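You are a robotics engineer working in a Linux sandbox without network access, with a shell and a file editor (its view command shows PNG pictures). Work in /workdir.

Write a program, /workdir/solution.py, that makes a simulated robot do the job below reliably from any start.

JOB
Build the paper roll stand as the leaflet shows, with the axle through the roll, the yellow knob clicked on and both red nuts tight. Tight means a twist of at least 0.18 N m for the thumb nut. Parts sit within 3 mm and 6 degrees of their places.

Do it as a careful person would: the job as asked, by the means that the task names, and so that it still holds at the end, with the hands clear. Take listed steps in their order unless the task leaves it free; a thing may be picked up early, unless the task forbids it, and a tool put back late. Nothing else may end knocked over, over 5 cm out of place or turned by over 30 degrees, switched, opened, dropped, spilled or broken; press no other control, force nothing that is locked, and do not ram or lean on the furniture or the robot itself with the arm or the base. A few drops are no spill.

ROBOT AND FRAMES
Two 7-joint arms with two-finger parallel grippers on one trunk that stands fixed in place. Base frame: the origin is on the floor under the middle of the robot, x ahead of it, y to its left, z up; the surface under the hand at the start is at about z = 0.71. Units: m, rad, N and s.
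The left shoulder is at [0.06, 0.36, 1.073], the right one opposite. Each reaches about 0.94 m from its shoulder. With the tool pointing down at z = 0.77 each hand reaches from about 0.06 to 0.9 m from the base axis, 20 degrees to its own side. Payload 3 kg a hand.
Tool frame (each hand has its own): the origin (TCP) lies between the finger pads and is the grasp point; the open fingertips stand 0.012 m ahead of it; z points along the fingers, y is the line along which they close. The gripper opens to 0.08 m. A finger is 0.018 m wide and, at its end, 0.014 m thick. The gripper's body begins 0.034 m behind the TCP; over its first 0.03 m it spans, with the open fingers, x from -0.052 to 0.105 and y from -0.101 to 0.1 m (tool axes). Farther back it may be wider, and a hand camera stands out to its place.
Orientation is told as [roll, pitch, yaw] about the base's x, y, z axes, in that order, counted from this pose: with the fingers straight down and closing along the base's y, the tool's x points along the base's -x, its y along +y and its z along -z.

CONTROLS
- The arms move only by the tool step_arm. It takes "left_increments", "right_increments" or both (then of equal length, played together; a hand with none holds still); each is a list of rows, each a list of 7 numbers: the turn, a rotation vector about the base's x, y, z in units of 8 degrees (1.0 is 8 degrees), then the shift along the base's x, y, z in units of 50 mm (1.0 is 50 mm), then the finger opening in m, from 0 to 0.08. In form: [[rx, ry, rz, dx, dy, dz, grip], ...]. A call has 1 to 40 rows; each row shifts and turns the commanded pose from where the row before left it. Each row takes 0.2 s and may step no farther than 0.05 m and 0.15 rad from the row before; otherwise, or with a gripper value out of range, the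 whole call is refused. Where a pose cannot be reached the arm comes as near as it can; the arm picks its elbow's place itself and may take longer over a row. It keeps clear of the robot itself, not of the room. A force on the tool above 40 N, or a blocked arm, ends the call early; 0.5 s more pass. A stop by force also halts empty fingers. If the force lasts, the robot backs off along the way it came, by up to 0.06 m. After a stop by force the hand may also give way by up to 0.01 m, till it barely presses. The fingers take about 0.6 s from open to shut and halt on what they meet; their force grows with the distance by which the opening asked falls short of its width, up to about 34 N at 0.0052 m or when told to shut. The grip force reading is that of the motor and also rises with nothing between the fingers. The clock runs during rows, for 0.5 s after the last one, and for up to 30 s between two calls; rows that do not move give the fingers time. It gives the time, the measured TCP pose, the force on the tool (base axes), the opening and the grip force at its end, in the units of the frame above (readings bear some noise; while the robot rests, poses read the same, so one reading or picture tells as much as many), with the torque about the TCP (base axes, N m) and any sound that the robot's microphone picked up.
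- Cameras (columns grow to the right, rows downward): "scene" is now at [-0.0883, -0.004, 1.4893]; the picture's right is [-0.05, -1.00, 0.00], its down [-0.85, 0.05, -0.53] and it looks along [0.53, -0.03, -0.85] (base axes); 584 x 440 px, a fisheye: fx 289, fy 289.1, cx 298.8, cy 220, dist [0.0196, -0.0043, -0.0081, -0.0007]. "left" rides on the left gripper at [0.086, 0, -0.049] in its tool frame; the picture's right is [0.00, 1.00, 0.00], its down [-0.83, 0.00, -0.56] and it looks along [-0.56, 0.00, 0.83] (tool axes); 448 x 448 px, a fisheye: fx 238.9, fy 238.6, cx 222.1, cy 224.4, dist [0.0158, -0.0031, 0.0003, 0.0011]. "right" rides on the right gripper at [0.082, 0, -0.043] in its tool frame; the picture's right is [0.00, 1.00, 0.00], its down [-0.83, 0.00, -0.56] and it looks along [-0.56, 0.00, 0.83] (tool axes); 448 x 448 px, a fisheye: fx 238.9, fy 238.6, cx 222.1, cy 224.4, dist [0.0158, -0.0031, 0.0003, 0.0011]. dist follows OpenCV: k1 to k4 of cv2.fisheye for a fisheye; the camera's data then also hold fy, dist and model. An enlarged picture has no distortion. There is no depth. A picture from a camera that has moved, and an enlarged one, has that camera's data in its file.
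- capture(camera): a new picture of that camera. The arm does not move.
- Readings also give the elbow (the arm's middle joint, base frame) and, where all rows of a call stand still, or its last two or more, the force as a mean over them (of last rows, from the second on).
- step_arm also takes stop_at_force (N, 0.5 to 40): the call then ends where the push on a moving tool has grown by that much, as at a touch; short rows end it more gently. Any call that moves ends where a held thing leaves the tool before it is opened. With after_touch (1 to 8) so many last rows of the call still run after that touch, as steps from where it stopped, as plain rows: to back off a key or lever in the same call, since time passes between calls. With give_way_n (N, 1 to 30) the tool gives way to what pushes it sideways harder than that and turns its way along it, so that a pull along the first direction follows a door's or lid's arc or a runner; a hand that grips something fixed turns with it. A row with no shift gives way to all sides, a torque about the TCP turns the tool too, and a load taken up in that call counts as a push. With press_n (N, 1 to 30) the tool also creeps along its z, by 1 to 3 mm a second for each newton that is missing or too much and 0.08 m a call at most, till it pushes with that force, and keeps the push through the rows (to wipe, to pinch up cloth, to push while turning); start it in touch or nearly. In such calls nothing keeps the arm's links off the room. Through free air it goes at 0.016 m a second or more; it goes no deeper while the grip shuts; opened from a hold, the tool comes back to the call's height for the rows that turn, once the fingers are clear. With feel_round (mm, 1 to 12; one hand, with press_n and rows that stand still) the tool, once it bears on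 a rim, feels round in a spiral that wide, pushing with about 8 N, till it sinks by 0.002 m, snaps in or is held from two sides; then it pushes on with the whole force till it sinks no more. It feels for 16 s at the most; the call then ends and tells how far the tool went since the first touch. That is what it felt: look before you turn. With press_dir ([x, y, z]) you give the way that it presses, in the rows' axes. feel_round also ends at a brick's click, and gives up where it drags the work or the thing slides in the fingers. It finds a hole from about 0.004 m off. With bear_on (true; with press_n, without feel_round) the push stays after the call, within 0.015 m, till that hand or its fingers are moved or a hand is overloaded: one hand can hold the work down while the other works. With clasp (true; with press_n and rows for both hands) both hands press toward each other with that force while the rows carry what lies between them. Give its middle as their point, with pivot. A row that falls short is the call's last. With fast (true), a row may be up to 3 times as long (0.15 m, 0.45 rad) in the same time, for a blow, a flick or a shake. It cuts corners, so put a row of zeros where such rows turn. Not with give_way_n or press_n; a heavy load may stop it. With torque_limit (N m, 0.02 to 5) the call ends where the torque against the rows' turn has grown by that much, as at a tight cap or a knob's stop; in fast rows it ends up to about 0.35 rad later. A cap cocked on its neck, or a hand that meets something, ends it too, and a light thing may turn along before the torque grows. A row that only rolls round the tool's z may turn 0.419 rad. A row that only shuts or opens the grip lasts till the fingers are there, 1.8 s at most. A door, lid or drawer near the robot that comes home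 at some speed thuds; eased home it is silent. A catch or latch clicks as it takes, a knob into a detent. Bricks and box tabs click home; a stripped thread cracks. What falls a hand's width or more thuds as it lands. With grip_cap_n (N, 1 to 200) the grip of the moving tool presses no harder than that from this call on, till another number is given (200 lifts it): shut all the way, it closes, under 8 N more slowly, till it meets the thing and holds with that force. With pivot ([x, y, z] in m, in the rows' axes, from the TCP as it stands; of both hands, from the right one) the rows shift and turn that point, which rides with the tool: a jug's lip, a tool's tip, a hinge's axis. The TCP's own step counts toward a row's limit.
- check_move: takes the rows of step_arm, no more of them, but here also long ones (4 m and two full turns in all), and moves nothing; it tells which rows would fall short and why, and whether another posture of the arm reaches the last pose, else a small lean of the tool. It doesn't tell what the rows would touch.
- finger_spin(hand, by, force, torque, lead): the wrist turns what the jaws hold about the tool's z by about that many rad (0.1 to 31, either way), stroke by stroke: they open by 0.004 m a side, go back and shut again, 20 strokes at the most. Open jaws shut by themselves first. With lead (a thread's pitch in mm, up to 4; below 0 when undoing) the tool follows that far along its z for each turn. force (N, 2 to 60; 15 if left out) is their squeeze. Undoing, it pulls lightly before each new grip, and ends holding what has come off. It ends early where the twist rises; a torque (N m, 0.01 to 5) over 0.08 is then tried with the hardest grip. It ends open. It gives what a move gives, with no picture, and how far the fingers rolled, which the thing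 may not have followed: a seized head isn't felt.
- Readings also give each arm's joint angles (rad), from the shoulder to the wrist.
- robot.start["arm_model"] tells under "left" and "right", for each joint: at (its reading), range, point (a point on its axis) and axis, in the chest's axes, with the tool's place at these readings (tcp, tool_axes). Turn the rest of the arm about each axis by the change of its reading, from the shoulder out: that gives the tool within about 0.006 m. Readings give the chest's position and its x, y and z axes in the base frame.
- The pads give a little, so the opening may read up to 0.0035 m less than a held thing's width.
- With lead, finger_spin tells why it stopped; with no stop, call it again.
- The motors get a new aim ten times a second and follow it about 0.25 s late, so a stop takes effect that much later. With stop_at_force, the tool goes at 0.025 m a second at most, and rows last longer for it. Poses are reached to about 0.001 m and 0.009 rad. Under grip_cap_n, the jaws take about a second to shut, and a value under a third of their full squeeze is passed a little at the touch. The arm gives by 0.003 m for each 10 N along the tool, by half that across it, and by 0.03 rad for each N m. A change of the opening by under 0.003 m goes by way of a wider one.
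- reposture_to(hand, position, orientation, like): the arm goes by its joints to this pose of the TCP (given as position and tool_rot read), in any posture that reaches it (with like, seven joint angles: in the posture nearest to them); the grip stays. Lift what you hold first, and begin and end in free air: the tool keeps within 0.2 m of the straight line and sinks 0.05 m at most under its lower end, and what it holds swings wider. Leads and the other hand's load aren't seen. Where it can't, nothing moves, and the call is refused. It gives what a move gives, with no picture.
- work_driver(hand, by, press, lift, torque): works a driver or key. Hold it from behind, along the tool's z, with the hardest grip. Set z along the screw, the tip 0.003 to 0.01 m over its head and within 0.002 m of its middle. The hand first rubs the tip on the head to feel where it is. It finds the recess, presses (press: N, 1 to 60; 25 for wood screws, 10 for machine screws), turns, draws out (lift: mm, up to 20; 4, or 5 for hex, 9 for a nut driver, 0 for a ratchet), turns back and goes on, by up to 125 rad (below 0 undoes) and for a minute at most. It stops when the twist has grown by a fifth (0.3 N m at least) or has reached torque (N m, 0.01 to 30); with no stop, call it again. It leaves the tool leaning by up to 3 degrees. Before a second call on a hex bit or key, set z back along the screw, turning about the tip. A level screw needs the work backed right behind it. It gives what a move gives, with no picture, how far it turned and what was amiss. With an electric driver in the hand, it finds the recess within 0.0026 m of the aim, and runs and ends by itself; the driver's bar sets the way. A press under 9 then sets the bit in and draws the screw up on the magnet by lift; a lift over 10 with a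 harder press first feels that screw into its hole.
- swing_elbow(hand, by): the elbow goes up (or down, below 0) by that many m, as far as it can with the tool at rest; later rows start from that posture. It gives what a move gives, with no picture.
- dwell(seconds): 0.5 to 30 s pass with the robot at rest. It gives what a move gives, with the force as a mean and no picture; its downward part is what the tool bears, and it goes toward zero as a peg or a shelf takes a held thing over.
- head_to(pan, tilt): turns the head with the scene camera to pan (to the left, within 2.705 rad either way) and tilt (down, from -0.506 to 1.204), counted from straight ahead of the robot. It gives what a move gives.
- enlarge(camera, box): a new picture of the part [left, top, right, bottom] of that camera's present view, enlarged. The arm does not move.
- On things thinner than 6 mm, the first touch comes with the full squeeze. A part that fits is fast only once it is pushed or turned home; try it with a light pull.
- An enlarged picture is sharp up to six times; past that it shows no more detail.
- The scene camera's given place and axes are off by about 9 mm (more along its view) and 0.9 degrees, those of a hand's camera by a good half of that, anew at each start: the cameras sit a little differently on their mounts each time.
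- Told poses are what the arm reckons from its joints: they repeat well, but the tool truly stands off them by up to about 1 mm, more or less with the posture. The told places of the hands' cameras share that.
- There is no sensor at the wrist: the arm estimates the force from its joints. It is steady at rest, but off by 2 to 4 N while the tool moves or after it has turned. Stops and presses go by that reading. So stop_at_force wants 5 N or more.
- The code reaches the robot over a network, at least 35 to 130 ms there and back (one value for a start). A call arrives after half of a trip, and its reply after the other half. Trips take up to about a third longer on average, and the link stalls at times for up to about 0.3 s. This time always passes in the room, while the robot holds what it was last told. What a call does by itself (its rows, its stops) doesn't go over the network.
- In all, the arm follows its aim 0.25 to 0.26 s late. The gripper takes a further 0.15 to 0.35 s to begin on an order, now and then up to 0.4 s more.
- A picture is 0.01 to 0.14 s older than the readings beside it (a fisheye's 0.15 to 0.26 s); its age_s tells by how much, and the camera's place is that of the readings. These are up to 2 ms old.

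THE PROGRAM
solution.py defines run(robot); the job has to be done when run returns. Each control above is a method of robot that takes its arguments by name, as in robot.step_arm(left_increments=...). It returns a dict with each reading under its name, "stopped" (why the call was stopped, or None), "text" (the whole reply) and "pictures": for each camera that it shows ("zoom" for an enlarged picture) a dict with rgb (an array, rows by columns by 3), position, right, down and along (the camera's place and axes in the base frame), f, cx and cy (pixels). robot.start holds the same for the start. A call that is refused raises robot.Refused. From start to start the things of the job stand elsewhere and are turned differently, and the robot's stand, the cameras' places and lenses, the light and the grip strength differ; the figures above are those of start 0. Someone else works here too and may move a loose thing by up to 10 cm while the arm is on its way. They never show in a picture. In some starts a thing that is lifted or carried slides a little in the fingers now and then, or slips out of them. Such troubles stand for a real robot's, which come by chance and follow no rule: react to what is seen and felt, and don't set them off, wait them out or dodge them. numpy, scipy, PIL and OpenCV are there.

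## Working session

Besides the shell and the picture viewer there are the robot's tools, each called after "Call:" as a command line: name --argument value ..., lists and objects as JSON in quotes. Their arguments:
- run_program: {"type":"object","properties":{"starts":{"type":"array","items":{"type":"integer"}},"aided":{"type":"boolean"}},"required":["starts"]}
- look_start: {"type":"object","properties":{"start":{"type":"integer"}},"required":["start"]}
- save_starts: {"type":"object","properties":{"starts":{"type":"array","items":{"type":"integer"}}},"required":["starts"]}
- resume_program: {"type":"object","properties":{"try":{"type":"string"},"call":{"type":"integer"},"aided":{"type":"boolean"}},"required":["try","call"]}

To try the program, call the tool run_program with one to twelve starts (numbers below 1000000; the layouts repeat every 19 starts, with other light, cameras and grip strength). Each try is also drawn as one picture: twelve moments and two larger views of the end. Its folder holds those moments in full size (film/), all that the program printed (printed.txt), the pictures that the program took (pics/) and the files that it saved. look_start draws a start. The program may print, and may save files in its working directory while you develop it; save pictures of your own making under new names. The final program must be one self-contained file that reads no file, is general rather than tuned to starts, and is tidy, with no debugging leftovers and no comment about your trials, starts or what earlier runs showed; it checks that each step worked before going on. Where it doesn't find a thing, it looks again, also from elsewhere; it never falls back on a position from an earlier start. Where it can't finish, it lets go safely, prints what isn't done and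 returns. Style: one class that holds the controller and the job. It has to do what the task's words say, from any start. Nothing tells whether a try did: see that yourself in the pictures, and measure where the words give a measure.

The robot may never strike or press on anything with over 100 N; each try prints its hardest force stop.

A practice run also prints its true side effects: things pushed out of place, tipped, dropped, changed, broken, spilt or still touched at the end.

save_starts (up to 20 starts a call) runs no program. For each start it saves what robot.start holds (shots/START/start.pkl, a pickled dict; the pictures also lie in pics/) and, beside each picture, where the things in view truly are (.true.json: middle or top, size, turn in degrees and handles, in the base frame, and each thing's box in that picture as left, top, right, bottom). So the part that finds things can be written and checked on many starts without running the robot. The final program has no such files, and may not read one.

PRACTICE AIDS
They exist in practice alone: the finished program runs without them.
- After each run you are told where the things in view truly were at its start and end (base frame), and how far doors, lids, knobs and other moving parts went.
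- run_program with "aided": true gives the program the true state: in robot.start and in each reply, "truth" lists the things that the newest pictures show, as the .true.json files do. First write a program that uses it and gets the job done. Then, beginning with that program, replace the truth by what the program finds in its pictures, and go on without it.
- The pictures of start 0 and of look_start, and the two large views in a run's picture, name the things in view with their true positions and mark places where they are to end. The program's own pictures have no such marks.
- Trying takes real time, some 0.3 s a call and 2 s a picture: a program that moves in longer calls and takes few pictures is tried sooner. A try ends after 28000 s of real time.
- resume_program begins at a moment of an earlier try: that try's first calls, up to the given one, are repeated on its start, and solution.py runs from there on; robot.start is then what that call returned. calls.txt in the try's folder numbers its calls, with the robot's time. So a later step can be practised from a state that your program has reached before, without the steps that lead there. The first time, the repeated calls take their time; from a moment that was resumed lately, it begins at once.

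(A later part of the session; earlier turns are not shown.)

Call:
run_program --starts '[0,1,2,5,6,7]'

```text
start 0: the program ran to its end; ended at 422 s after 266 calls; force stops 0; side effects: roll bar is still touched; picture: runs/023_start0/film.png
truly, at the start (base frame, m): roll stand board middle [0.476, -0.011, 0.731], turned -7.0 degrees; forked side piece middle [0.452, -0.285, 0.72], turned -62.0 degrees; forked side piece middle [0.441, -0.374, 0.72], turned -62.0 degrees; wooden axle middle [0.359, 0.353, 0.729], turned 179.0 degrees; drawing paper roll middle [0.427, 0.353, 0.742], turned 179.0 degrees; pen ledge middle [0.556, 0.392, 0.729], turned 95.0 degrees; paper clamp bar middle [0.309, 0.355, 0.726], turned -91.0 degrees; thumb nut middle [0.34, -0.158, 0.718], turned 0.0 degrees; thumb nut middle [0.489, -0.214, 0.718], turned -143.0 degrees; axle knob middle [0.421, -0.204, 0.72], turned 9.0 degrees; pine green marker cap middle [0.737, -0.291, 0.826], turned -74.0 degrees; small black parts tray middle [0.408, -0.324, 0.715], turned -99.0 degrees; emerald green marker cap middle [0.683, -0.147, 0.716], turned -77.0 degrees; salmon marker cap middle [0.749, -0.28, 0.829], turned -101.0 degrees; rose pink marker cap middle [0.697, -0.139, 0.716], turned -79.0 degrees; yellow marker cap middle [0.762, -0.272, 0.825], turned -96.0 degrees
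truly, at the end (base frame, m): roll stand board middle [0.456, -0.051, 0.731], turned -80.0 degrees; forked side piece middle [0.511, -0.158, 0.769], turned 100.0 degrees; forked side piece middle [0.473, 0.069, 0.769], turned 99.0 degrees; wooden axle middle [0.491, -0.042, 0.775], turned -171.0 degrees; drawing paper roll middle [0.492, -0.047, 0.771], turned -53.0 degrees; pen ledge middle [0.492, -0.045, 0.82], turned -81.0 degrees; paper clamp bar middle [0.404, -0.042, 0.753], turned 98.0 degrees; thumb nut middle [0.34, -0.158, 0.718], turned 0.0 degrees; thumb nut middle [0.489, -0.214, 0.718], turned -143.0 degrees; axle knob middle [0.514, -0.178, 0.775], turned -171.0 degrees; small black parts tray middle [0.408, -0.323, 0.715], turned -99.0 degrees; large black parts tray middle [0.435, 0.353, 0.719], turned -91.0 degrees; emerald green marker cap middle [0.683, -0.147, 0.716], turned -77.0 degrees; rose pink marker cap middle [0.697, -0.139, 0.716], turned -79.0 degrees; emerald green marker middle [0.695, -0.201, 0.716], turned -79.0 degrees; rose pink marker middle [0.708, -0.193, 0.716], turned -77.0 degrees
 [ 0.  -0.  -0.1] [-0.  -0.2  0.1]
   miss [[0.51 0.11 0.05]
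 [1.24 0.15 0.18]]
 fit 46 #238 v[62, 63] ledge 0.75 [-0.3  0.   0.5] [ 0.2 -0.1  0. ] | fork1 0.69 [-0.   0.1 -0. ] [ 0. -0.  0.] | fork2 0.83 [-0.  0. -0.] [-0.  0.  0.]
   miss [[-0.79 -0.8   0.71]
 [-2.18 -0.88  0.35]]
   miss [[-0.19  0.25 -0.49]
 [ 0.49  0.29 -0.85]]
== ledge1 call 239 t=383
 #240 t=386 step_arm {'stop_at_force': 6} l [491.4  17.5 826.7] F[0.3 0.5 2. ] T[-0.18  0.05  0.06] o57.8 stopped in row 11 (left hand): the force on the tool changed by as much as was asked; the commanded pose now lies on the row's line, as far along as the tool got
 fit 47 #244 v[64, 65] ledge 0.83 [ 0.3 -0.3 -1.2] [-0.4  0.4 -0.1] | board 0.85 [-0.2 -0.4 -0.2] [ 0.  -0.1 -0.1]
ledge [ 0.5 35.3 82.2] [-0.2 -0.1 -0.2]
== ledge call 244 t=389
 fit 48 #248 v[66] bar 0.90 [-1.8 -2.6 -1.2] [-0.1  0.7 -0.1]
 fit 49 #250 v[67] bar 0.91 [0.5 0.3 0.5] [ 0.  -0.2  0.1]
 #252 t=399 step_arm {'stop_at_force': 9} l [308.7 217.  740.1] F[-0.4 -0.3 -0.7] T[ 0.   -0.08 -0.17] o39.8 
 fit 50 #260 v[68, 69] bar 0.45 [  0.4  -0.5 -14.3] [0.  1.1 0.3] | board 0.86 [13.3 -2.5 -0.1] [-0.  0.  2.]
 fit 51 #260 v[68, 69] bar 0.85 [ -1.7  -1.6 -28.4] [ 0.3  9.9 -0.4] | board 0.85 [13.2 -2.6 -0.4] [-0. -0.  2.]
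== bar1 call 261 t=419
 fit 52 #263 v[70, 71] bar 0.37 [-0.4  1.  -7.6] [0.  1.1 0.5] | board 0.27 [ 0.6 -1.6  0. ] [-0.1  0.   2. ]
 fit 53 #263 v[70, 71] bar 0.88 [ -2.6   1.  -15. ] [0.5 7.  0.5] | board 0.81 [12.8 -1.4 -0.5] [ 0.4 -0.1  2. ]
   miss [[  3.92 -18.65  27.29]]
 fit 54 #266 v[72, 73] bar 0.30 [ 0.4 -0.1 -1.3] [ 0. -1. -0.] | board 0.28 [ 0.9 -1.4 -0. ] [0.  0.  1.7]
 fit 55 #266 v[72, 73] bar 0.51 [ -1.1   0.4 -12.7] [0.1 5.5 0.2] | board 0.26 [ 0.7 -1.3 -0. ] [ 0.  -0.   2.2]
Traceback (most recent call last):
  File "solution.py", line 1288, in main
    s.mount_bar(); s.mark('bar')
    ~~~~~~~~~~~^^
  File "solution.py", line 1131, in mount_bar
    self.line_up("left", lambda: target(STUD_Z + 0.008), spreads, cameras, far)
    ~~~~~~~~~~~~^^^^^^^^^^^^^^^^^^^^^^^^^^^^^^^^^^^^^^^^^^^^^^^^^^^^^^^^^^^^^^^
  File "solution.py", line 850, in line_up
    self.measure(cameras, {part: spread / (1 + 2 * attempt) for part, spread in spreads.items()})
    ~~~~~~~~~~~~^^^^^^^^^^^^^^^^^^^^^^^^^^^^^^^^^^^^^^^^^^^^^^^^^^^^^^^^^^^^^^^^^^^^^^^^^^^^^^^^^
  File "solution.py", line 798, in measure
    raise RuntimeError(f"the {min(shares, key=shares.get)} is not where it was")
RuntimeError: the board is not where it was

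start 1: the program ran to its end; ended at 214 s after 130 calls; force stops 0; side effects: roll axle is still touched; picture: runs/023_start1/film.png
truly, at the start (base frame, m): roll stand board middle [0.577, 0.087, 0.731], turned -88.0 degrees; forked side piece middle [0.579, -0.152, 0.72], turned -2.0 degrees; forked side piece middle [0.581, -0.242, 0.72], turned -2.0 degrees; wooden axle middle [0.457, 0.496, 0.729], turned 172.0 degrees; drawing paper roll middle [0.525, 0.487, 0.742], turned 172.0 degrees; pen ledge middle [0.671, 0.537, 0.729], turned -103.0 degrees; paper clamp bar middle [0.408, 0.504, 0.726], turned -98.0 degrees; thumb nut middle [0.425, 0.128, 0.718], turned 15.0 degrees; thumb nut middle [0.56, -0.351, 0.718], turned 26.0 degrees; axle knob middle [0.375, -0.217, 0.72], turned -33.0 degrees; small black parts tray middle [0.542, -0.196, 0.715], turned -92.0 degrees; pine green marker cap middle [0.837, -0.191, 0.826], turned -74.0 degrees; salmon marker cap middle [0.849, -0.18, 0.829], turned -101.0 degrees; lilac marker cap middle [0.835, -0.231, 0.82], turned 26.0 degrees; yellow marker cap middle [0.862, -0.172, 0.825], turned -96.0 degrees; mint green marker cap middle [0.849, -0.223, 0.823], turned 41.0 degrees
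truly, at the end (base frame, m): roll stand board middle [0.577, 0.087, 0.731], turned -88.0 degrees; forked side piece middle [0.618, -0.027, 0.769], turned 92.0 degrees; forked side piece middle [0.608, 0.203, 0.769], turned 92.0 degrees; wooden axle middle [0.562, 0.74, 0.744], turned 175.0 degrees; drawing paper roll middle [0.525, 0.487, 0.742], turned 172.0 degrees; pen ledge middle [0.671, 0.537, 0.729], turned -103.0 degrees; paper clamp bar middle [0.408, 0.504, 0.726], turned -98.0 degrees; thumb nut middle [0.425, 0.128, 0.718], turned 15.0 degrees; thumb nut middle [0.56, -0.351, 0.718], turned 26.0 degrees; axle knob middle [0.375, -0.217, 0.72], turned -33.0 degrees; large black parts tray middle [0.531, 0.486, 0.719], turned -98.0 degrees; small black parts tray middle [0.542, -0.196, 0.715], turned -92.0 degrees
92 t=162 step_arm {'stop_at_force': 9} l [449.9  14.3 924.6] F[ 0.4  0.  -0.1] T[-0.15  0.02  0.08] o74.4 
 fit 13 #99 v[23] fork2 0.87 [-0.3  0.6  0.9] [ 0.7 -0.3 -0. ] | board 0.86 [0.  0.7 0.1] [0. 0. 0.]
 fit 14 #101 v[24] fork2 0.83 [ 0.6 -0.3  0. ] [-0.6 -0.   0. ] | board 0.86 [-0.1  0.4  0.1] [ 0.  -0.1 -0.2]
   miss [[-0.59 -1.32  0.13]]
 fit 15 #104 v[25] fork2 0.83 [-0.2  0.5  0.1] [ 0.1 -0.1 -0.1] | board 0.85 [ 0.3 -0.1  0.1] [-0. -0. -0.]
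   miss [[ 0.77  1.15 -0.89]]
 fit 16 #106 v[26] fork2 0.83 [ 0.2 -0.1  0. ] [-0.1  0.  -0. ] | board 0.85 [0.1 0.2 0. ] [-0. -0. -0.]
   miss [[-0.31  0.63  0.07]]
 #107 t=184 step_arm {'press_n': 10} l [618.  -27.3 807. ] F[-2.5  3.   8.7] T[-0.06  0.01 -0.06] o53.6 
 #108 t=186 step_arm {'press_n': 12} l [618.1 -27.6 806.9] F[-3.3  3.9 10.6] T[-0.09 -0.02 -0.02] o53.6 
 fit 17 #112 v[27] fork2 0.81 [-0.3 -0.4 -0.5] [ 0.1 -0.4  0.2] | board 0.89 [-0.2 -0.3  0. ] [-0.  -0.   0.2]
seated [-0.  -1.   0.5] [-0.4 -0.7  0.2]
== fork2 call 112 t=191
 fit 18 #115 v[28] roll 0.83 [ 3.6 -1.4 -2.7] [-0.   3.  -1.3]
 fit 19 #120 v[29] axle 0.85 [-1.7  0.3 -3. ] [0.  0.4 0.1]
 fit 20 #122 v[30] axle 0.81 [ 0.5 -0.3  0.3] [-0.  -0.2 -0. ]
 #124 t=206 step_arm {'stop_at_force': 9} l [475.3 625.9 731.7] F[-0.4 -0.2  0. ] T[-0.04 -0.09 -0.02] o45.6 
 fit 21 #127 v[31] axle 0.79 [-0.6 -0.5 -0.1] [-0.   0.4 -0.1]
 fit 22 #130 v[32] axle 0.80 [ 1.  0. -0.] [-0.  -0.4  0.2] | roll 0.00 [0. 0. 0.] [-0.  0.  0.]
 fit 23 #130 v[32] axle 0.80 [ 0.9  0.  -0. ] [-0.  -0.4  0.2] | roll 0.00 [0. 0. 0.] [-0.  0.  0.]
Traceback (most recent call last):
  File "solution.py", line 1024, in mount_roll
    self.thread_roll()
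    ~~~~~~~~~~~~~~~~^^
  File "solution.py", line 1007, in thread_roll
    self.line_up("left", target, {"axle": HELD, "roll": doubt(0.5, 1, 1, 0.2, 0.2, 0.2)},
    ~~~~~~~~~~~~^^^^^^^^^^^^^^^^^^^^^^^^^^^^^^^^^^^^^^^^^^^^^^^^^^^^^^^^^^^^^^^^^^^^^^^^^
  File "solution.py", line 850, in line_up
    self.measure(cameras, {part: spread / (1 + 2 * attempt) for part, spread in spreads.items()})
    ~~~~~~~~~~~~^^^^^^^^^^^^^^^^^^^^^^^^^^^^^^^^^^^^^^^^^^^^^^^^^^^^^^^^^^^^^^^^^^^^^^^^^^^^^^^^^
  File "solution.py", line 798, in measure
    raise RuntimeError(f"the {min(shares, key=shares.get)} is not where it was")
RuntimeError: the roll is not where it was

start 2: the program ran to its end; ended at 91 s after 46 calls; force stops 0; side effects: none; picture: runs/023_start2/film.png
truly, at the start (base frame, m): roll stand board middle [0.625, 0.055, 0.731], turned -85.0 degrees; forked side piece middle [0.615, -0.236, 0.72], turned -74.0 degrees; forked side piece middle [0.618, -0.326, 0.72], turned -74.0 degrees; wooden axle middle [0.542, 0.416, 0.729], turned -175.0 degrees; drawing paper roll middle [0.61, 0.422, 0.742], turned -175.0 degrees; pen ledge middle [0.701, 0.43, 0.729], turned -85.0 degrees; paper clamp bar middle [0.493, 0.413, 0.726], turned -85.0 degrees; thumb nut middle [0.453, 0.084, 0.718], turned -102.0 degrees; thumb nut middle [0.426, -0.36, 0.718], turned -32.0 degrees; axle knob middle [0.437, -0.301, 0.72], turned -57.0 degrees; small black parts tray middle [0.578, -0.281, 0.715], turned -90.0 degrees; large black parts tray middle [0.616, 0.423, 0.719], turned -85.0 degrees; pine green marker cap middle [0.887, -0.24, 0.826], turned -74.0 degrees; lilac marker cap middle [0.885, -0.281, 0.82], turned 26.0 degrees; emerald green marker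 cap middle [0.833, -0.097, 0.716], turned -77.0 degrees; salmon marker cap middle [0.899, -0.23, 0.829], turned -101.0 degrees
truly, at the end (base frame, m): roll stand board middle [0.625, 0.055, 0.731], turned -85.0 degrees; forked side piece middle [0.615, -0.236, 0.72], turned -71.0 degrees; forked side piece middle [0.598, -0.327, 0.72], turned -48.0 degrees; wooden axle middle [0.542, 0.416, 0.729], turned -175.0 degrees; drawing paper roll middle [0.61, 0.422, 0.742], turned -175.0 degrees; pen ledge middle [0.701, 0.43, 0.729], turned -85.0 degrees; paper clamp bar middle [0.493, 0.413, 0.726], turned -85.0 degrees; thumb nut middle [0.453, 0.084, 0.718], turned -102.0 degrees; thumb nut middle [0.426, -0.36, 0.718], turned -32.0 degrees; axle knob middle [0.437, -0.301, 0.72], turned -57.0 degrees; small black parts tray middle [0.578, -0.281, 0.715], turned -90.0 degrees; lilac marker cap middle [0.885, -0.281, 0.82], turned 26.0 degrees; pine green marker cap middle [0.887, -0.24, 0.826], turned -74.0 degrees; mint green marker cap middle [0.899, -0.273, 0.823], turned 41.0 degrees; salmon marker cap middle [0.899, -0.23, 0.829], turned -101.0 degrees; pine green marker middle [0.894, -0.258, 0.775], turned -74.0 degrees
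 spot board view 0 [629.9  55.8 729.8] [  0.   -0.1 -84.6]
 fit 1 #26 v[1, 2, 3, 4, 5, 6] board 0.85 [ 1.  -4.8  0. ] [ 0.  -0.  -0.3]
 spot small tray view 7 [ 577.5 -281.3  709.6] [-0.   0.1 89.3]
 spot fork1 view 7 [ 575.9 -328.7  723.5] [-0.2  0.  -0.5]
 spot fork2 view 7 [ 573.  -239.5  723.7] [ 2.3  0.1 -0.2]
 spot knob view 7 [ 437.1 -302.5  711.4] [ 1.3 -5.4 -0.1]
 spot nut1 view 7 [ 426.7 -360.6  706.7] [-0.  -2.7  0. ]
 spot nut2 view 7 [453.7  83.5 709.1] [ 0.1 -0.1 -0. ]
 spot large tray view 8 [617.5 422.4 709.8] [-0.   0.  94.5]
 spot ledge view 8 [700.8 427.2 721.4] [-1.6  0.2 94.3]
 spot bar view 8 [492.3 411.7 724.2] [-4.6  1.8 93.8]
 spot axle view 8 [532.9 534.6 730.4] [ -0.   -0.9 -85.9]
 spot roll view 8 None
 spot roll view 9 None
 spot roll view 10 [609.7 419.9 747.8] [ 0.   1.5 94.1]
== survey call 35 t=77
 fit 2 #40 v[11] fork1 0.86 [ 3.   2.7 -3. ] [ 0.5 -0.3 -0.2]
 fit 3 #42 v[12] fork1 0.84 [ 0.  -0.  -0.3] [ 0. -0. -0.]
 #44 t=87 step_arm {'stop_at_force': 9} r [ 594.9 -325.8  728.9] F[ 0.  -1.1  0.2] T[ 0.17 -0.08  0.17] o72.0 
 #46 t=91 step_arm {} r [ 581.4 -300.1  858.3] F[-1.5 -0.9  0.1] T[ 0.02 -0.39 -0.02] o0.0 stopped in row 7 (right hand): the held thing left the tool; the commanded pose is now the measured one
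Traceback (most recent call last):
  File "solution.py", line 892, in mount_fork
    self.hand_over(name)
    ~~~~~~~~~~~~~~^^^^^^
  File "solution.py", line 875, in hand_over
    self.go("right", offer @ inv(self.in_hand["right"]))
    ~~~~~~~^^^^^^^^^^^^^^^^^^^^^^^^^^^^^^^^^^^^^^^^^^^^^
  File "solution.py", line 456, in go
    self.move(hand, *self.way_over(hand, goal))
    ~~~~~~~~~^^^^^^^^^^^^^^^^^^^^^^^^^^^^^^^^^^
  File "solution.py", line 412, in move
    raise RuntimeError(f"the {hand} hand did not arrive ({self.reading['stopped'] or 'it fell short'})")
RuntimeError: the right hand did not arrive (stopped in row 7 (right hand): the held thing left the tool; the commanded pose is now the measured one)

start 5: the program ran to its end; ended at 188 s after 112 calls; force stops 0; side effects: none; picture: runs/023_start5/film.png
truly, at the start (base frame, m): roll stand board middle [0.496, -0.076, 0.731], turned -88.0 degrees; forked side piece middle [0.496, -0.32, 0.72], turned 15.0 degrees; forked side piece middle [0.524, -0.406, 0.72], turned 15.0 degrees; wooden axle middle [0.413, 0.28, 0.729], turned 177.0 degrees; drawing paper roll middle [0.481, 0.277, 0.742], turned 177.0 degrees; pen ledge middle [0.594, 0.293, 0.729], turned 73.0 degrees; paper clamp bar middle [0.363, 0.283, 0.726], turned -93.0 degrees; thumb nut middle [0.371, -0.519, 0.718], turned -127.0 degrees; thumb nut middle [0.351, -0.183, 0.718], turned 144.0 degrees; axle knob middle [0.427, -0.543, 0.72], turned 4.0 degrees; roll stand leaflet middle [0.786, 0.32, 0.843], turned -90.0 degrees; small black parts tray middle [0.473, -0.373, 0.715], turned -75.0 degrees; pine green marker cap middle [0.787, -0.39, 0.826], turned -74.0 degrees; large black parts tray middle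 [0.487, 0.277, 0.719], turned -93.0 degrees; salmon marker cap middle [0.799, -0.38, 0.829], turned -101.0 degrees; lilac marker cap middle [0.785, -0.431, 0.82], turned 26.0 degrees
truly, at the end (base frame, m): roll stand board middle [0.496, -0.076, 0.731], turned -88.0 degrees; forked side piece middle [0.529, 0.04, 0.769], turned 92.0 degrees; forked side piece middle [0.535, -0.19, 0.769], turned 92.0 degrees; wooden axle middle [0.413, 0.28, 0.729], turned 177.0 degrees; drawing paper roll middle [0.481, 0.277, 0.742], turned 177.0 degrees; pen ledge middle [0.594, 0.293, 0.729], turned 73.0 degrees; paper clamp bar middle [0.363, 0.283, 0.726], turned -93.0 degrees; thumb nut middle [0.371, -0.519, 0.718], turned -127.0 degrees; thumb nut middle [0.351, -0.183, 0.718], turned 144.0 degrees; axle knob middle [0.427, -0.543, 0.72], turned 4.0 degrees; large black parts tray middle [0.487, 0.277, 0.719], turned -93.0 degrees; roll stand leaflet middle [0.786, 0.32, 0.843], turned -90.0 degrees; small black parts tray middle [0.473, -0.373, 0.715], turned -75.0 degrees; pine green marker cap middle [0.787, -0.39, 0.826], turned -74.0 degrees; lilac marker cap middle [0.785, -0.431, 0.82], turned 26.0 degrees; salmon marker cap middle [0.799, -0.38, 0.829], turned -101.0 degrees
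ss [[-0.09  0.63  1.01]]
 #66 t=119 step_arm {'press_n': 10} l [528.2  38.4 806.4] F[-1.2  1.9 10.1] T[ 0.22 -0.43 -0.18] o53.1 
 #67 t=121 step_arm {'press_n': 12} l [528.3  38.1 806.4] F[-1.8  2.5 12.8] T[ 0.17 -0.4  -0.25] o53.1 
 fit 9 #71 v[16] fork1 0.80 [-0.4 -0.6 -0.5] [ 0.3 -0.   0.1] | board 0.90 [0.2 0.2 0. ] [-0.   0.  -0.1]
seated [-0.3 -0.6  0.4] [ 0.6 -0.4  0. ]
== fork1 call 71 t=126
== turn call 71 t=126
 fit 10 #75 v[17] fork2 0.86 [2.3 1.2 0.9] [ 2.2  2.2 -0.2]
 fit 11 #77 v[18] fork2 0.84 [ 0.2 -0.2 -0.2] [0.  0.1 0. ]
 #79 t=134 step_arm {'stop_at_force': 9} r [ 502.5 -411.7  729.2] F[ 0.9  0.4 -0.7] T[-0.03 -0.04  0.27] o71.9 
 fit 12 #85 v[19] fork2 0.54 [-6.3 -0.4 -0.8] [-0.7 -8.  -0.3]
 #87 t=152 step_arm {'stop_at_force': 9} l [449.9   2.9 926.2] F[1.2 0.  0.1] T[-0.16  0.11  0.01] o74.2 
 fit 13 #96 v[20] fork2 0.85 [ 6.   0.1 -1.9] [ 0.8 -4.3 -0. ] | board 0.88 [-0.3  0.7  0.3] [0.  0.1 0.1]
 fit 14 #98 v[21] fork2 0.73 [ 0.4  0.2 -0.1] [-0.4  0.5 -0.2] | board 0.83 [ 0.1  0.4 -0. ] [ 0.  -0.  -0.4]
   miss [[-0.67 -0.22 -0.81]]
 fit 15 #100 v[22] fork2 0.73 [-0.  -0.2  0.1] [-0.2 -0.1  0.1] | board 0.87 [ 0.1 -0.  -0. ] [0. 0. 0.]
   miss [[ 0.31 -0.51  0.49]]
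 fit 16 #102 v[23] fork2 0.74 [-0.  -0.1 -0. ] [ 0.  0. -0.] | board 0.82 [0.2 0.1 0. ] [ 0. -0. -0.]
   miss [[-0.37  0.58 -0.45]]
 #103 t=176 step_arm {'press_n': 10} l [ 534.5 -189.3  801.5] F[-2.5  5.6  8.4] T[ 0.14 -0.11  0.05] o53.5 
 #104 t=178 step_arm {'press_n': 12} l [ 534.6 -189.5  801.4] F[-3.4  5.6 11.3] T[ 0.06 -0.05  0.09] o53.5 
 fit 17 #108 v[24] fork2 0.82 [-0.1  0.  -1.1] [ 0.2 -0.5  0.1] | board 0.89 [ 0.  -0.4  0. ] [-0.  -0.   0.2]
seated [ 0.1 -0.5  0.6] [ 0.1 -0.5  0.1]
== fork2 call 108 t=182
 fit 18 #111 v[25] roll 0.90 [-1.  -2.8 -3.5] [-0.   0.9 -0.4]
Traceback (most recent call last):
  File "solution.py", line 1024, in mount_roll
    self.thread_roll()
    ~~~~~~~~~~~~~~~~^^
  File "solution.py", line 997, in thread_roll
    self.take("left", "axle", at(-0.0115, 0, 0.002) @ down(0, -12), 0.028)
    ~~~~~~~~~^^^^^^^^^^^^^^^^^^^^^^^^^^^^^^^^^^^^^^^^^^^^^^^^^^^^^^^^^^^^^
  File "solution.py", line 830, in take
    self.where[name] = poses[self.choose(hand, [pose @ grasp for pose in poses], [name])]
                             ~~~~~~~~~~~^^^^^^^^^^^^^^^^^^^^^^^^^^^^^^^^^^^^^^^^^^^^^^^^
  File "solution.py", line 470, in choose
    raise RuntimeError(f"the {hand} hand has no way to get there")
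RuntimeError: the left hand has no way to get there

start 6: the program ran to its end; ended at 279 s after 175 calls; force stops 0; side effects: roll knob is still touched; picture: runs/023_start6/film.png
truly, at the start (base frame, m): roll stand board middle [0.512, 0.027, 0.731], turned -87.0 degrees; forked side piece middle [0.521, -0.205, 0.72], turned 0.0 degrees; forked side piece middle [0.524, -0.295, 0.72], turned 0.0 degrees; wooden axle middle [0.432, 0.437, 0.729], turned 176.0 degrees; drawing paper roll middle [0.5, 0.433, 0.742], turned 176.0 degrees; pen ledge middle [0.609, 0.39, 0.729], turned -97.0 degrees; paper clamp bar middle [0.382, 0.441, 0.726], turned -94.0 degrees; thumb nut middle [0.388, 0.042, 0.718], turned -47.0 degrees; thumb nut middle [0.336, -0.203, 0.718], turned -124.0 degrees; axle knob middle [0.351, -0.062, 0.72], turned -29.0 degrees; pine green marker cap middle [0.787, -0.241, 0.826], turned -74.0 degrees; salmon marker cap middle [0.799, -0.23, 0.829], turned -101.0 degrees; yellow marker cap middle [0.812, -0.222, 0.825], turned -96.0 degrees; lilac marker cap middle [0.785, -0.281, 0.82], turned 26.0 degrees; mint green marker cap middle [0.799, -0.273, 0.823], turned 41.0 degrees; turquoise marker cap middle [0.827, -0.224, 0.825], turned -79.0 degrees
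truly, at the end (base frame, m): roll stand board middle [0.512, 0.027, 0.731], turned -87.0 degrees; forked side piece middle [0.553, -0.087, 0.769], turned 93.0 degrees; forked side piece middle [0.541, 0.143, 0.769], turned 93.0 degrees; wooden axle middle [0.547, 0.034, 0.775], turned 3.0 degrees; drawing paper roll middle [0.547, 0.029, 0.771], turned -177.0 degrees; pen ledge middle [0.609, 0.39, 0.729], turned -97.0 degrees; paper clamp bar middle [0.382, 0.441, 0.726], turned -94.0 degrees; thumb nut middle [0.388, 0.042, 0.718], turned -47.0 degrees; thumb nut middle [0.336, -0.203, 0.718], turned -124.0 degrees; axle knob middle [0.556, -0.132, 0.775], turned -171.0 degrees; small black parts tray middle [0.484, -0.25, 0.715], turned -90.0 degrees; emerald green marker cap middle [0.733, -0.097, 0.716], turned -77.0 degrees; emerald green marker middle [0.745, -0.151, 0.716], turned -79.0 degrees; rose pink marker cap middle [0.747, -0.089, 0.716], turned -79.0 degrees; rose pink marker middle [0.758, -0.143, 0.716], turned -77.0 degrees; peach marker cap middle [0.764, -0.108, 0.716], turned -77.0 degrees
67 [ 0.  -0.4 -0.8] [ 0. -0. -0.]
   miss [[-1.31 -0.46  2.28]]
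 fit 22 #125 v[29] axle 0.72 [-0.2  0.2 -0.1] [-0.   0.1 -0. ] | roll 0.73 [-0.  -0.1 -0. ] [ 0. -0. -0.]
   miss [[0.11 0.15 0.59]]
 #126 t=214 step_arm {'stop_at_force': 9} l [508.9 584.6 744.3] F[0.3 1.5 0.4] T[-0.08  0.16  0.1 ] o27.2 
 fit 23 #127 v[30] axle 0.65 [ 1.1  0.1 -0.2] [0.  0.2 0.3] | roll 0.86 [-0.2  0.4  0. ] [-0.  0. -0.]
 #128 t=216 step_arm {'stop_at_force': 9} l [509.1 569.3 741.1] F[-1.4 -1.3  1.8] T[ 0.24 -0.12 -0.03] o27.2 
 fit 24 #131 v[31] axle 0.77 [-0.1 -0.1 -0.5] [-0.   1.  -0.3] | roll 0.88 [-0.3  0.2  0.6] [-0.  -0.1  0. ]
threaded [-124.8    0.6   -4.4] [-0.3  0.7 -0.6]
 fit 25 #136 v[32] roll 0.92 [-1.6  0.   0.6] [ 0. -0. -0.]
 fit 26 #138 v[33] roll 0.92 [ 0.5 -0.2 -0.5] [0.  0.1 0. ]
 #140 t=229 step_arm {'stop_at_force': 9} l [498.3 419.6 746.2] F[ 0.3 -1.5 -0.6] T[ 0.19 -0.07  0.1 ] o74.2 
 fit 27 #146 v[34, 35] roll 0.88 [ 1.  -0.1 -0.4] [ 0.  -0.1  0. ] | board 0.80 [-1.2 -0.1  0. ] [-0.   0.  -0.2]
   miss [[ 0.46  2.08  0.89]
 [-0.26  2.04 -0.37]]
 fit 28 #149 v[36, 37] roll 0.88 [ 0.1 -0.2 -0.2] [ 0. -0. -0.] | board 0.80 [-0.1 -0.1  0. ] [0. 0. 0.]
   miss [[-0.05  0.04  0.11]
 [-0.73  0.01  0.18]]
 #150 t=246 step_arm {'stop_at_force': 9} l [548.4  15.8 776.9] F[-1.4 -1.8 -2.7] T[ 0.03 -0.22 -0.04] o55.7 
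 fit 29 #155 v[38, 39] roll 0.90 [ 0.6 -0.8 -1.1] [-0.   0.1 -0.2] | axle 0.75 [-1.3 -0.4 -0.2] [0.  0.6 0.6] | board 0.74 [0.5 0.  0.3] [-0.   0.   0.1]
axle [-126.7   35.1   44.2] [-0.4  0.6  0.7]
roll [ 0.1 34.8 41.8] [-0.4  0.1 -0.1]
== roll call 156 t=254
 fit 30 #162 v[40] knob 0.79 [ 0.6 -2.1  3.4] [ 0. -0. -0.]
 fit 31 #164 v[41] knob 0.78 [-0.4  0.2  0.3] [ 0. -0. -0.]
 #166 t=268 step_arm {'stop_at_force': 9} r [351.7 -60.1 727.5] F[-2.6 -1.  -1.7] T[ 0.15 -0.25 -0.01] o46.2 
Traceback (most recent call last):
  File "solution.py", line 1286, in main
    s.mount_knob(); s.mark('knob')
    ~~~~~~~~~~~~^^
  File "solution.py", line 1060, in mount_knob
    self.watch("left", target()[:3, 3], [facing, facing - 10, facing + 10], 0.27, 58)
    ~~~~~~~~~~^^^^^^^^^^^^^^^^^^^^^^^^^^^^^^^^^^^^^^^^^^^^^^^^^^^^^^^^^^^^^^^^^^^^^^^
  File "solution.py", line 803, in watch
    self.go(hand, poses[self.choose(hand, poses, room=0.03)])
                        ~~~~~~~~~~~^^^^^^^^^^^^^^^^^^^^^^^^
  File "solution.py", line 470, in choose
    raise RuntimeError(f"the {hand} hand has no way to get there")
RuntimeError: the left hand has no way to get there

start 7: the program ran to its end; ended at 268 s after 171 calls; force stops 0; side effects: roll knob is still touched; picture: runs/023_start7/film.png
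truly, at the start (base frame, m): roll stand board middle [0.471, 0.053, 0.731], turned -74.0 degrees; forked side piece middle [0.522, -0.245, 0.72], turned -64.0 degrees; forked side piece middle [0.54, -0.333, 0.72], turned -64.0 degrees; wooden axle middle [0.415, 0.415, 0.729], turned -176.0 degrees; drawing paper roll middle [0.484, 0.42, 0.742], turned -176.0 degrees; pen ledge middle [0.61, 0.378, 0.729], turned -96.0 degrees; paper clamp bar middle [0.366, 0.412, 0.726], turned -86.0 degrees; thumb nut middle [0.404, -0.326, 0.722], turned -78.0 degrees; thumb nut middle [0.328, -0.275, 0.718], turned 123.0 degrees; axle knob middle [0.311, 0.004, 0.72], turned -125.0 degrees; small black parts tray middle [0.493, -0.295, 0.715], turned -81.0 degrees; pine green marker cap middle [0.787, -0.24, 0.826], turned -74.0 degrees; salmon marker cap middle [0.799, -0.23, 0.829], turned -101.0 degrees; lilac marker cap middle [0.785, -0.281, 0.82], turned 26.0 degrees; mint green marker cap middle [0.799, -0.273, 0.823], turned 41.0 degrees; yellow marker cap middle [0.812, -0.222, 0.825], turned -96.0 degrees
truly, at the end (base frame, m): roll stand board middle [0.471, 0.053, 0.731], turned -74.0 degrees; forked side piece middle [0.538, -0.047, 0.769], turned 105.0 degrees; forked side piece middle [0.473, 0.173, 0.769], turned 107.0 degrees; wooden axle middle [0.503, 0.069, 0.775], turned -164.0 degrees; drawing paper roll middle [0.505, 0.064, 0.771], turned -45.0 degrees; pen ledge middle [0.61, 0.378, 0.729], turned -96.0 degrees; paper clamp bar middle [0.366, 0.412, 0.726], turned -86.0 degrees; thumb nut middle [0.404, -0.326, 0.722], turned -78.0 degrees; thumb nut middle [0.328, -0.275, 0.718], turned 123.0 degrees; axle knob middle [0.551, -0.092, 0.777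], turned -166.0 degrees; rose pink marker cap middle [0.747, -0.089, 0.716], turned -79.0 degrees; small black parts tray middle [0.493, -0.295, 0.715], turned -81.0 degrees; cornflower blue marker cap middle [0.776, -0.102, 0.716], turned -142.0 degrees; mauve marker cap middle [0.787, -0.095, 0.716], turned -118.0 degrees; peach marker middle [0.775, -0.161, 0.716], turned -79.0 degrees; grey marker cap middle [0.798, -0.106, 0.723], turned 104.0 degrees
.1  0.2 -0.1] [0.  0.1 0.2]
   miss [[-0.77  1.18 -1.4 ]]
 fit 23 #121 v[30] axle 0.76 [ 0.8 -0.1 -0.1] [ 0.  -0.3 -0.1] | roll 0.75 [-0.  -0.1 -0.3] [0.  0.  0.1]
   miss [[ 0.55  1.15 -1.25]]
 #122 t=205 step_arm {'stop_at_force': 9} l [473.7 572.4 748.1] F[-0.9 -0.1 -0.1] T[-0.1  -0.04  0.05] o26.8 
 fit 24 #123 v[31] axle 0.80 [-1.2  0.   0. ] [-0.   0.9 -0.2] | roll 0.81 [-0.7  2.9 -0.7] [0.  0.8 0.5]
 #124 t=207 step_arm {'stop_at_force': 9} l [475.1 557.7 746. ] F[-1.   0.4  0. ] T[ 0.04 -0.03 -0.39] o26.8 
 fit 25 #128 v[32] axle 0.81 [-0.7 -0.5 -3.7] [-0.   0.8 -0.6] | roll 0.87 [-0.9 -2.2 -2.1] [-0.   1.7 -1.4]
threaded [-125.5   -0.2   -4. ] [0.1 0.4 0.3]
 fit 26 #132 v[33] roll 0.92 [1.9 0.7 0.6] [ 0.   0.5 -0. ]
 fit 27 #134 v[34] roll 0.91 [-1.6 -0.1 -0.5] [-0.  -0.4  0. ]
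 #136 t=220 step_arm {'stop_at_force': 9} l [485.1 406.  747.8] F[1.3 0.3 0.7] T[ 0.23  0.08 -0.21] o73.6 
 fit 28 #142 v[35, 36] roll 0.86 [ 0.7  0.6 -0.4] [ 0.  -0.1 -0.2] | board 0.87 [-2.4 -1.4  0.3] [-0.   0.1  0.1]
   miss [[-3.66  2.48  1.03]
 [-2.18  2.9   0.06]]
 fit 29 #145 v[37, 38] roll 0.85 [-0.2 -0.1  0. ] [0.  0.1 0. ] | board 0.87 [0.1 0.  0. ] [-0.  0.  0.]
   miss [[-0.12 -0.12 -1.24]
 [-0.54 -0.24 -0.28]]
 #146 t=236 step_arm {'stop_at_force': 9} l [508.1  50.3 778.2] F[-0.4 -0.4 -3.5] T[-0.23 -0.01  0.1 ] o55.4 
 fit 30 #150 v[39, 40] roll 0.89 [ 0.7  0.5 -1.6] [ 0.  -0.3 -0.2] | axle 0.62 [-1.4 -0.9  0.2] [0.1 2.2 2.8] | board 0.86 [0.4 0.2 0.5] [-0.   0.1  0. ]
axle [-127.7   33.6   46. ] [0.  2.4 2.9]
roll [-0.1 35.2 42.1] [-0.  -0.  -0.1]
== roll call 151 t=242
 fit 31 #158 v[41] knob 0.82 [-0.9 -0.8  2.7] [-0.  -0.1  0. ]
 fit 32 #160 v[42] knob 0.82 [-0.4 -0.1  0.4] [ 0. -0. -0.]
 #162 t=258 step_arm {'stop_at_force': 9} r [312.4   5.7 726.2] F[-1.2  1.5  3.4] T[-0.07  0.06  0.14] o46.0 
Traceback (most recent call last):
  File "solution.py", line 1286, in main
    s.mount_knob(); s.mark('knob')
    ~~~~~~~~~~~~^^
  File "solution.py", line 1060, in mount_knob
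    self.watch("left", target()[:3, 3], [facing, facing - 10, facing + 10], 0.27, 58)
    ~~~~~~~~~~^^^^^^^^^^^^^^^^^^^^^^^^^^^^^^^^^^^^^^^^^^^^^^^^^^^^^^^^^^^^^^^^^^^^^^^
  File "solution.py", line 803, in watch
    self.go(hand, poses[self.choose(hand, poses, room=0.03)])
                        ~~~~~~~~~~~^^^^^^^^^^^^^^^^^^^^^^^^
  File "solution.py", line 470, in choose
    raise RuntimeError(f"the {hand} hand has no way to get there")
RuntimeError: the left hand has no way to get there
```

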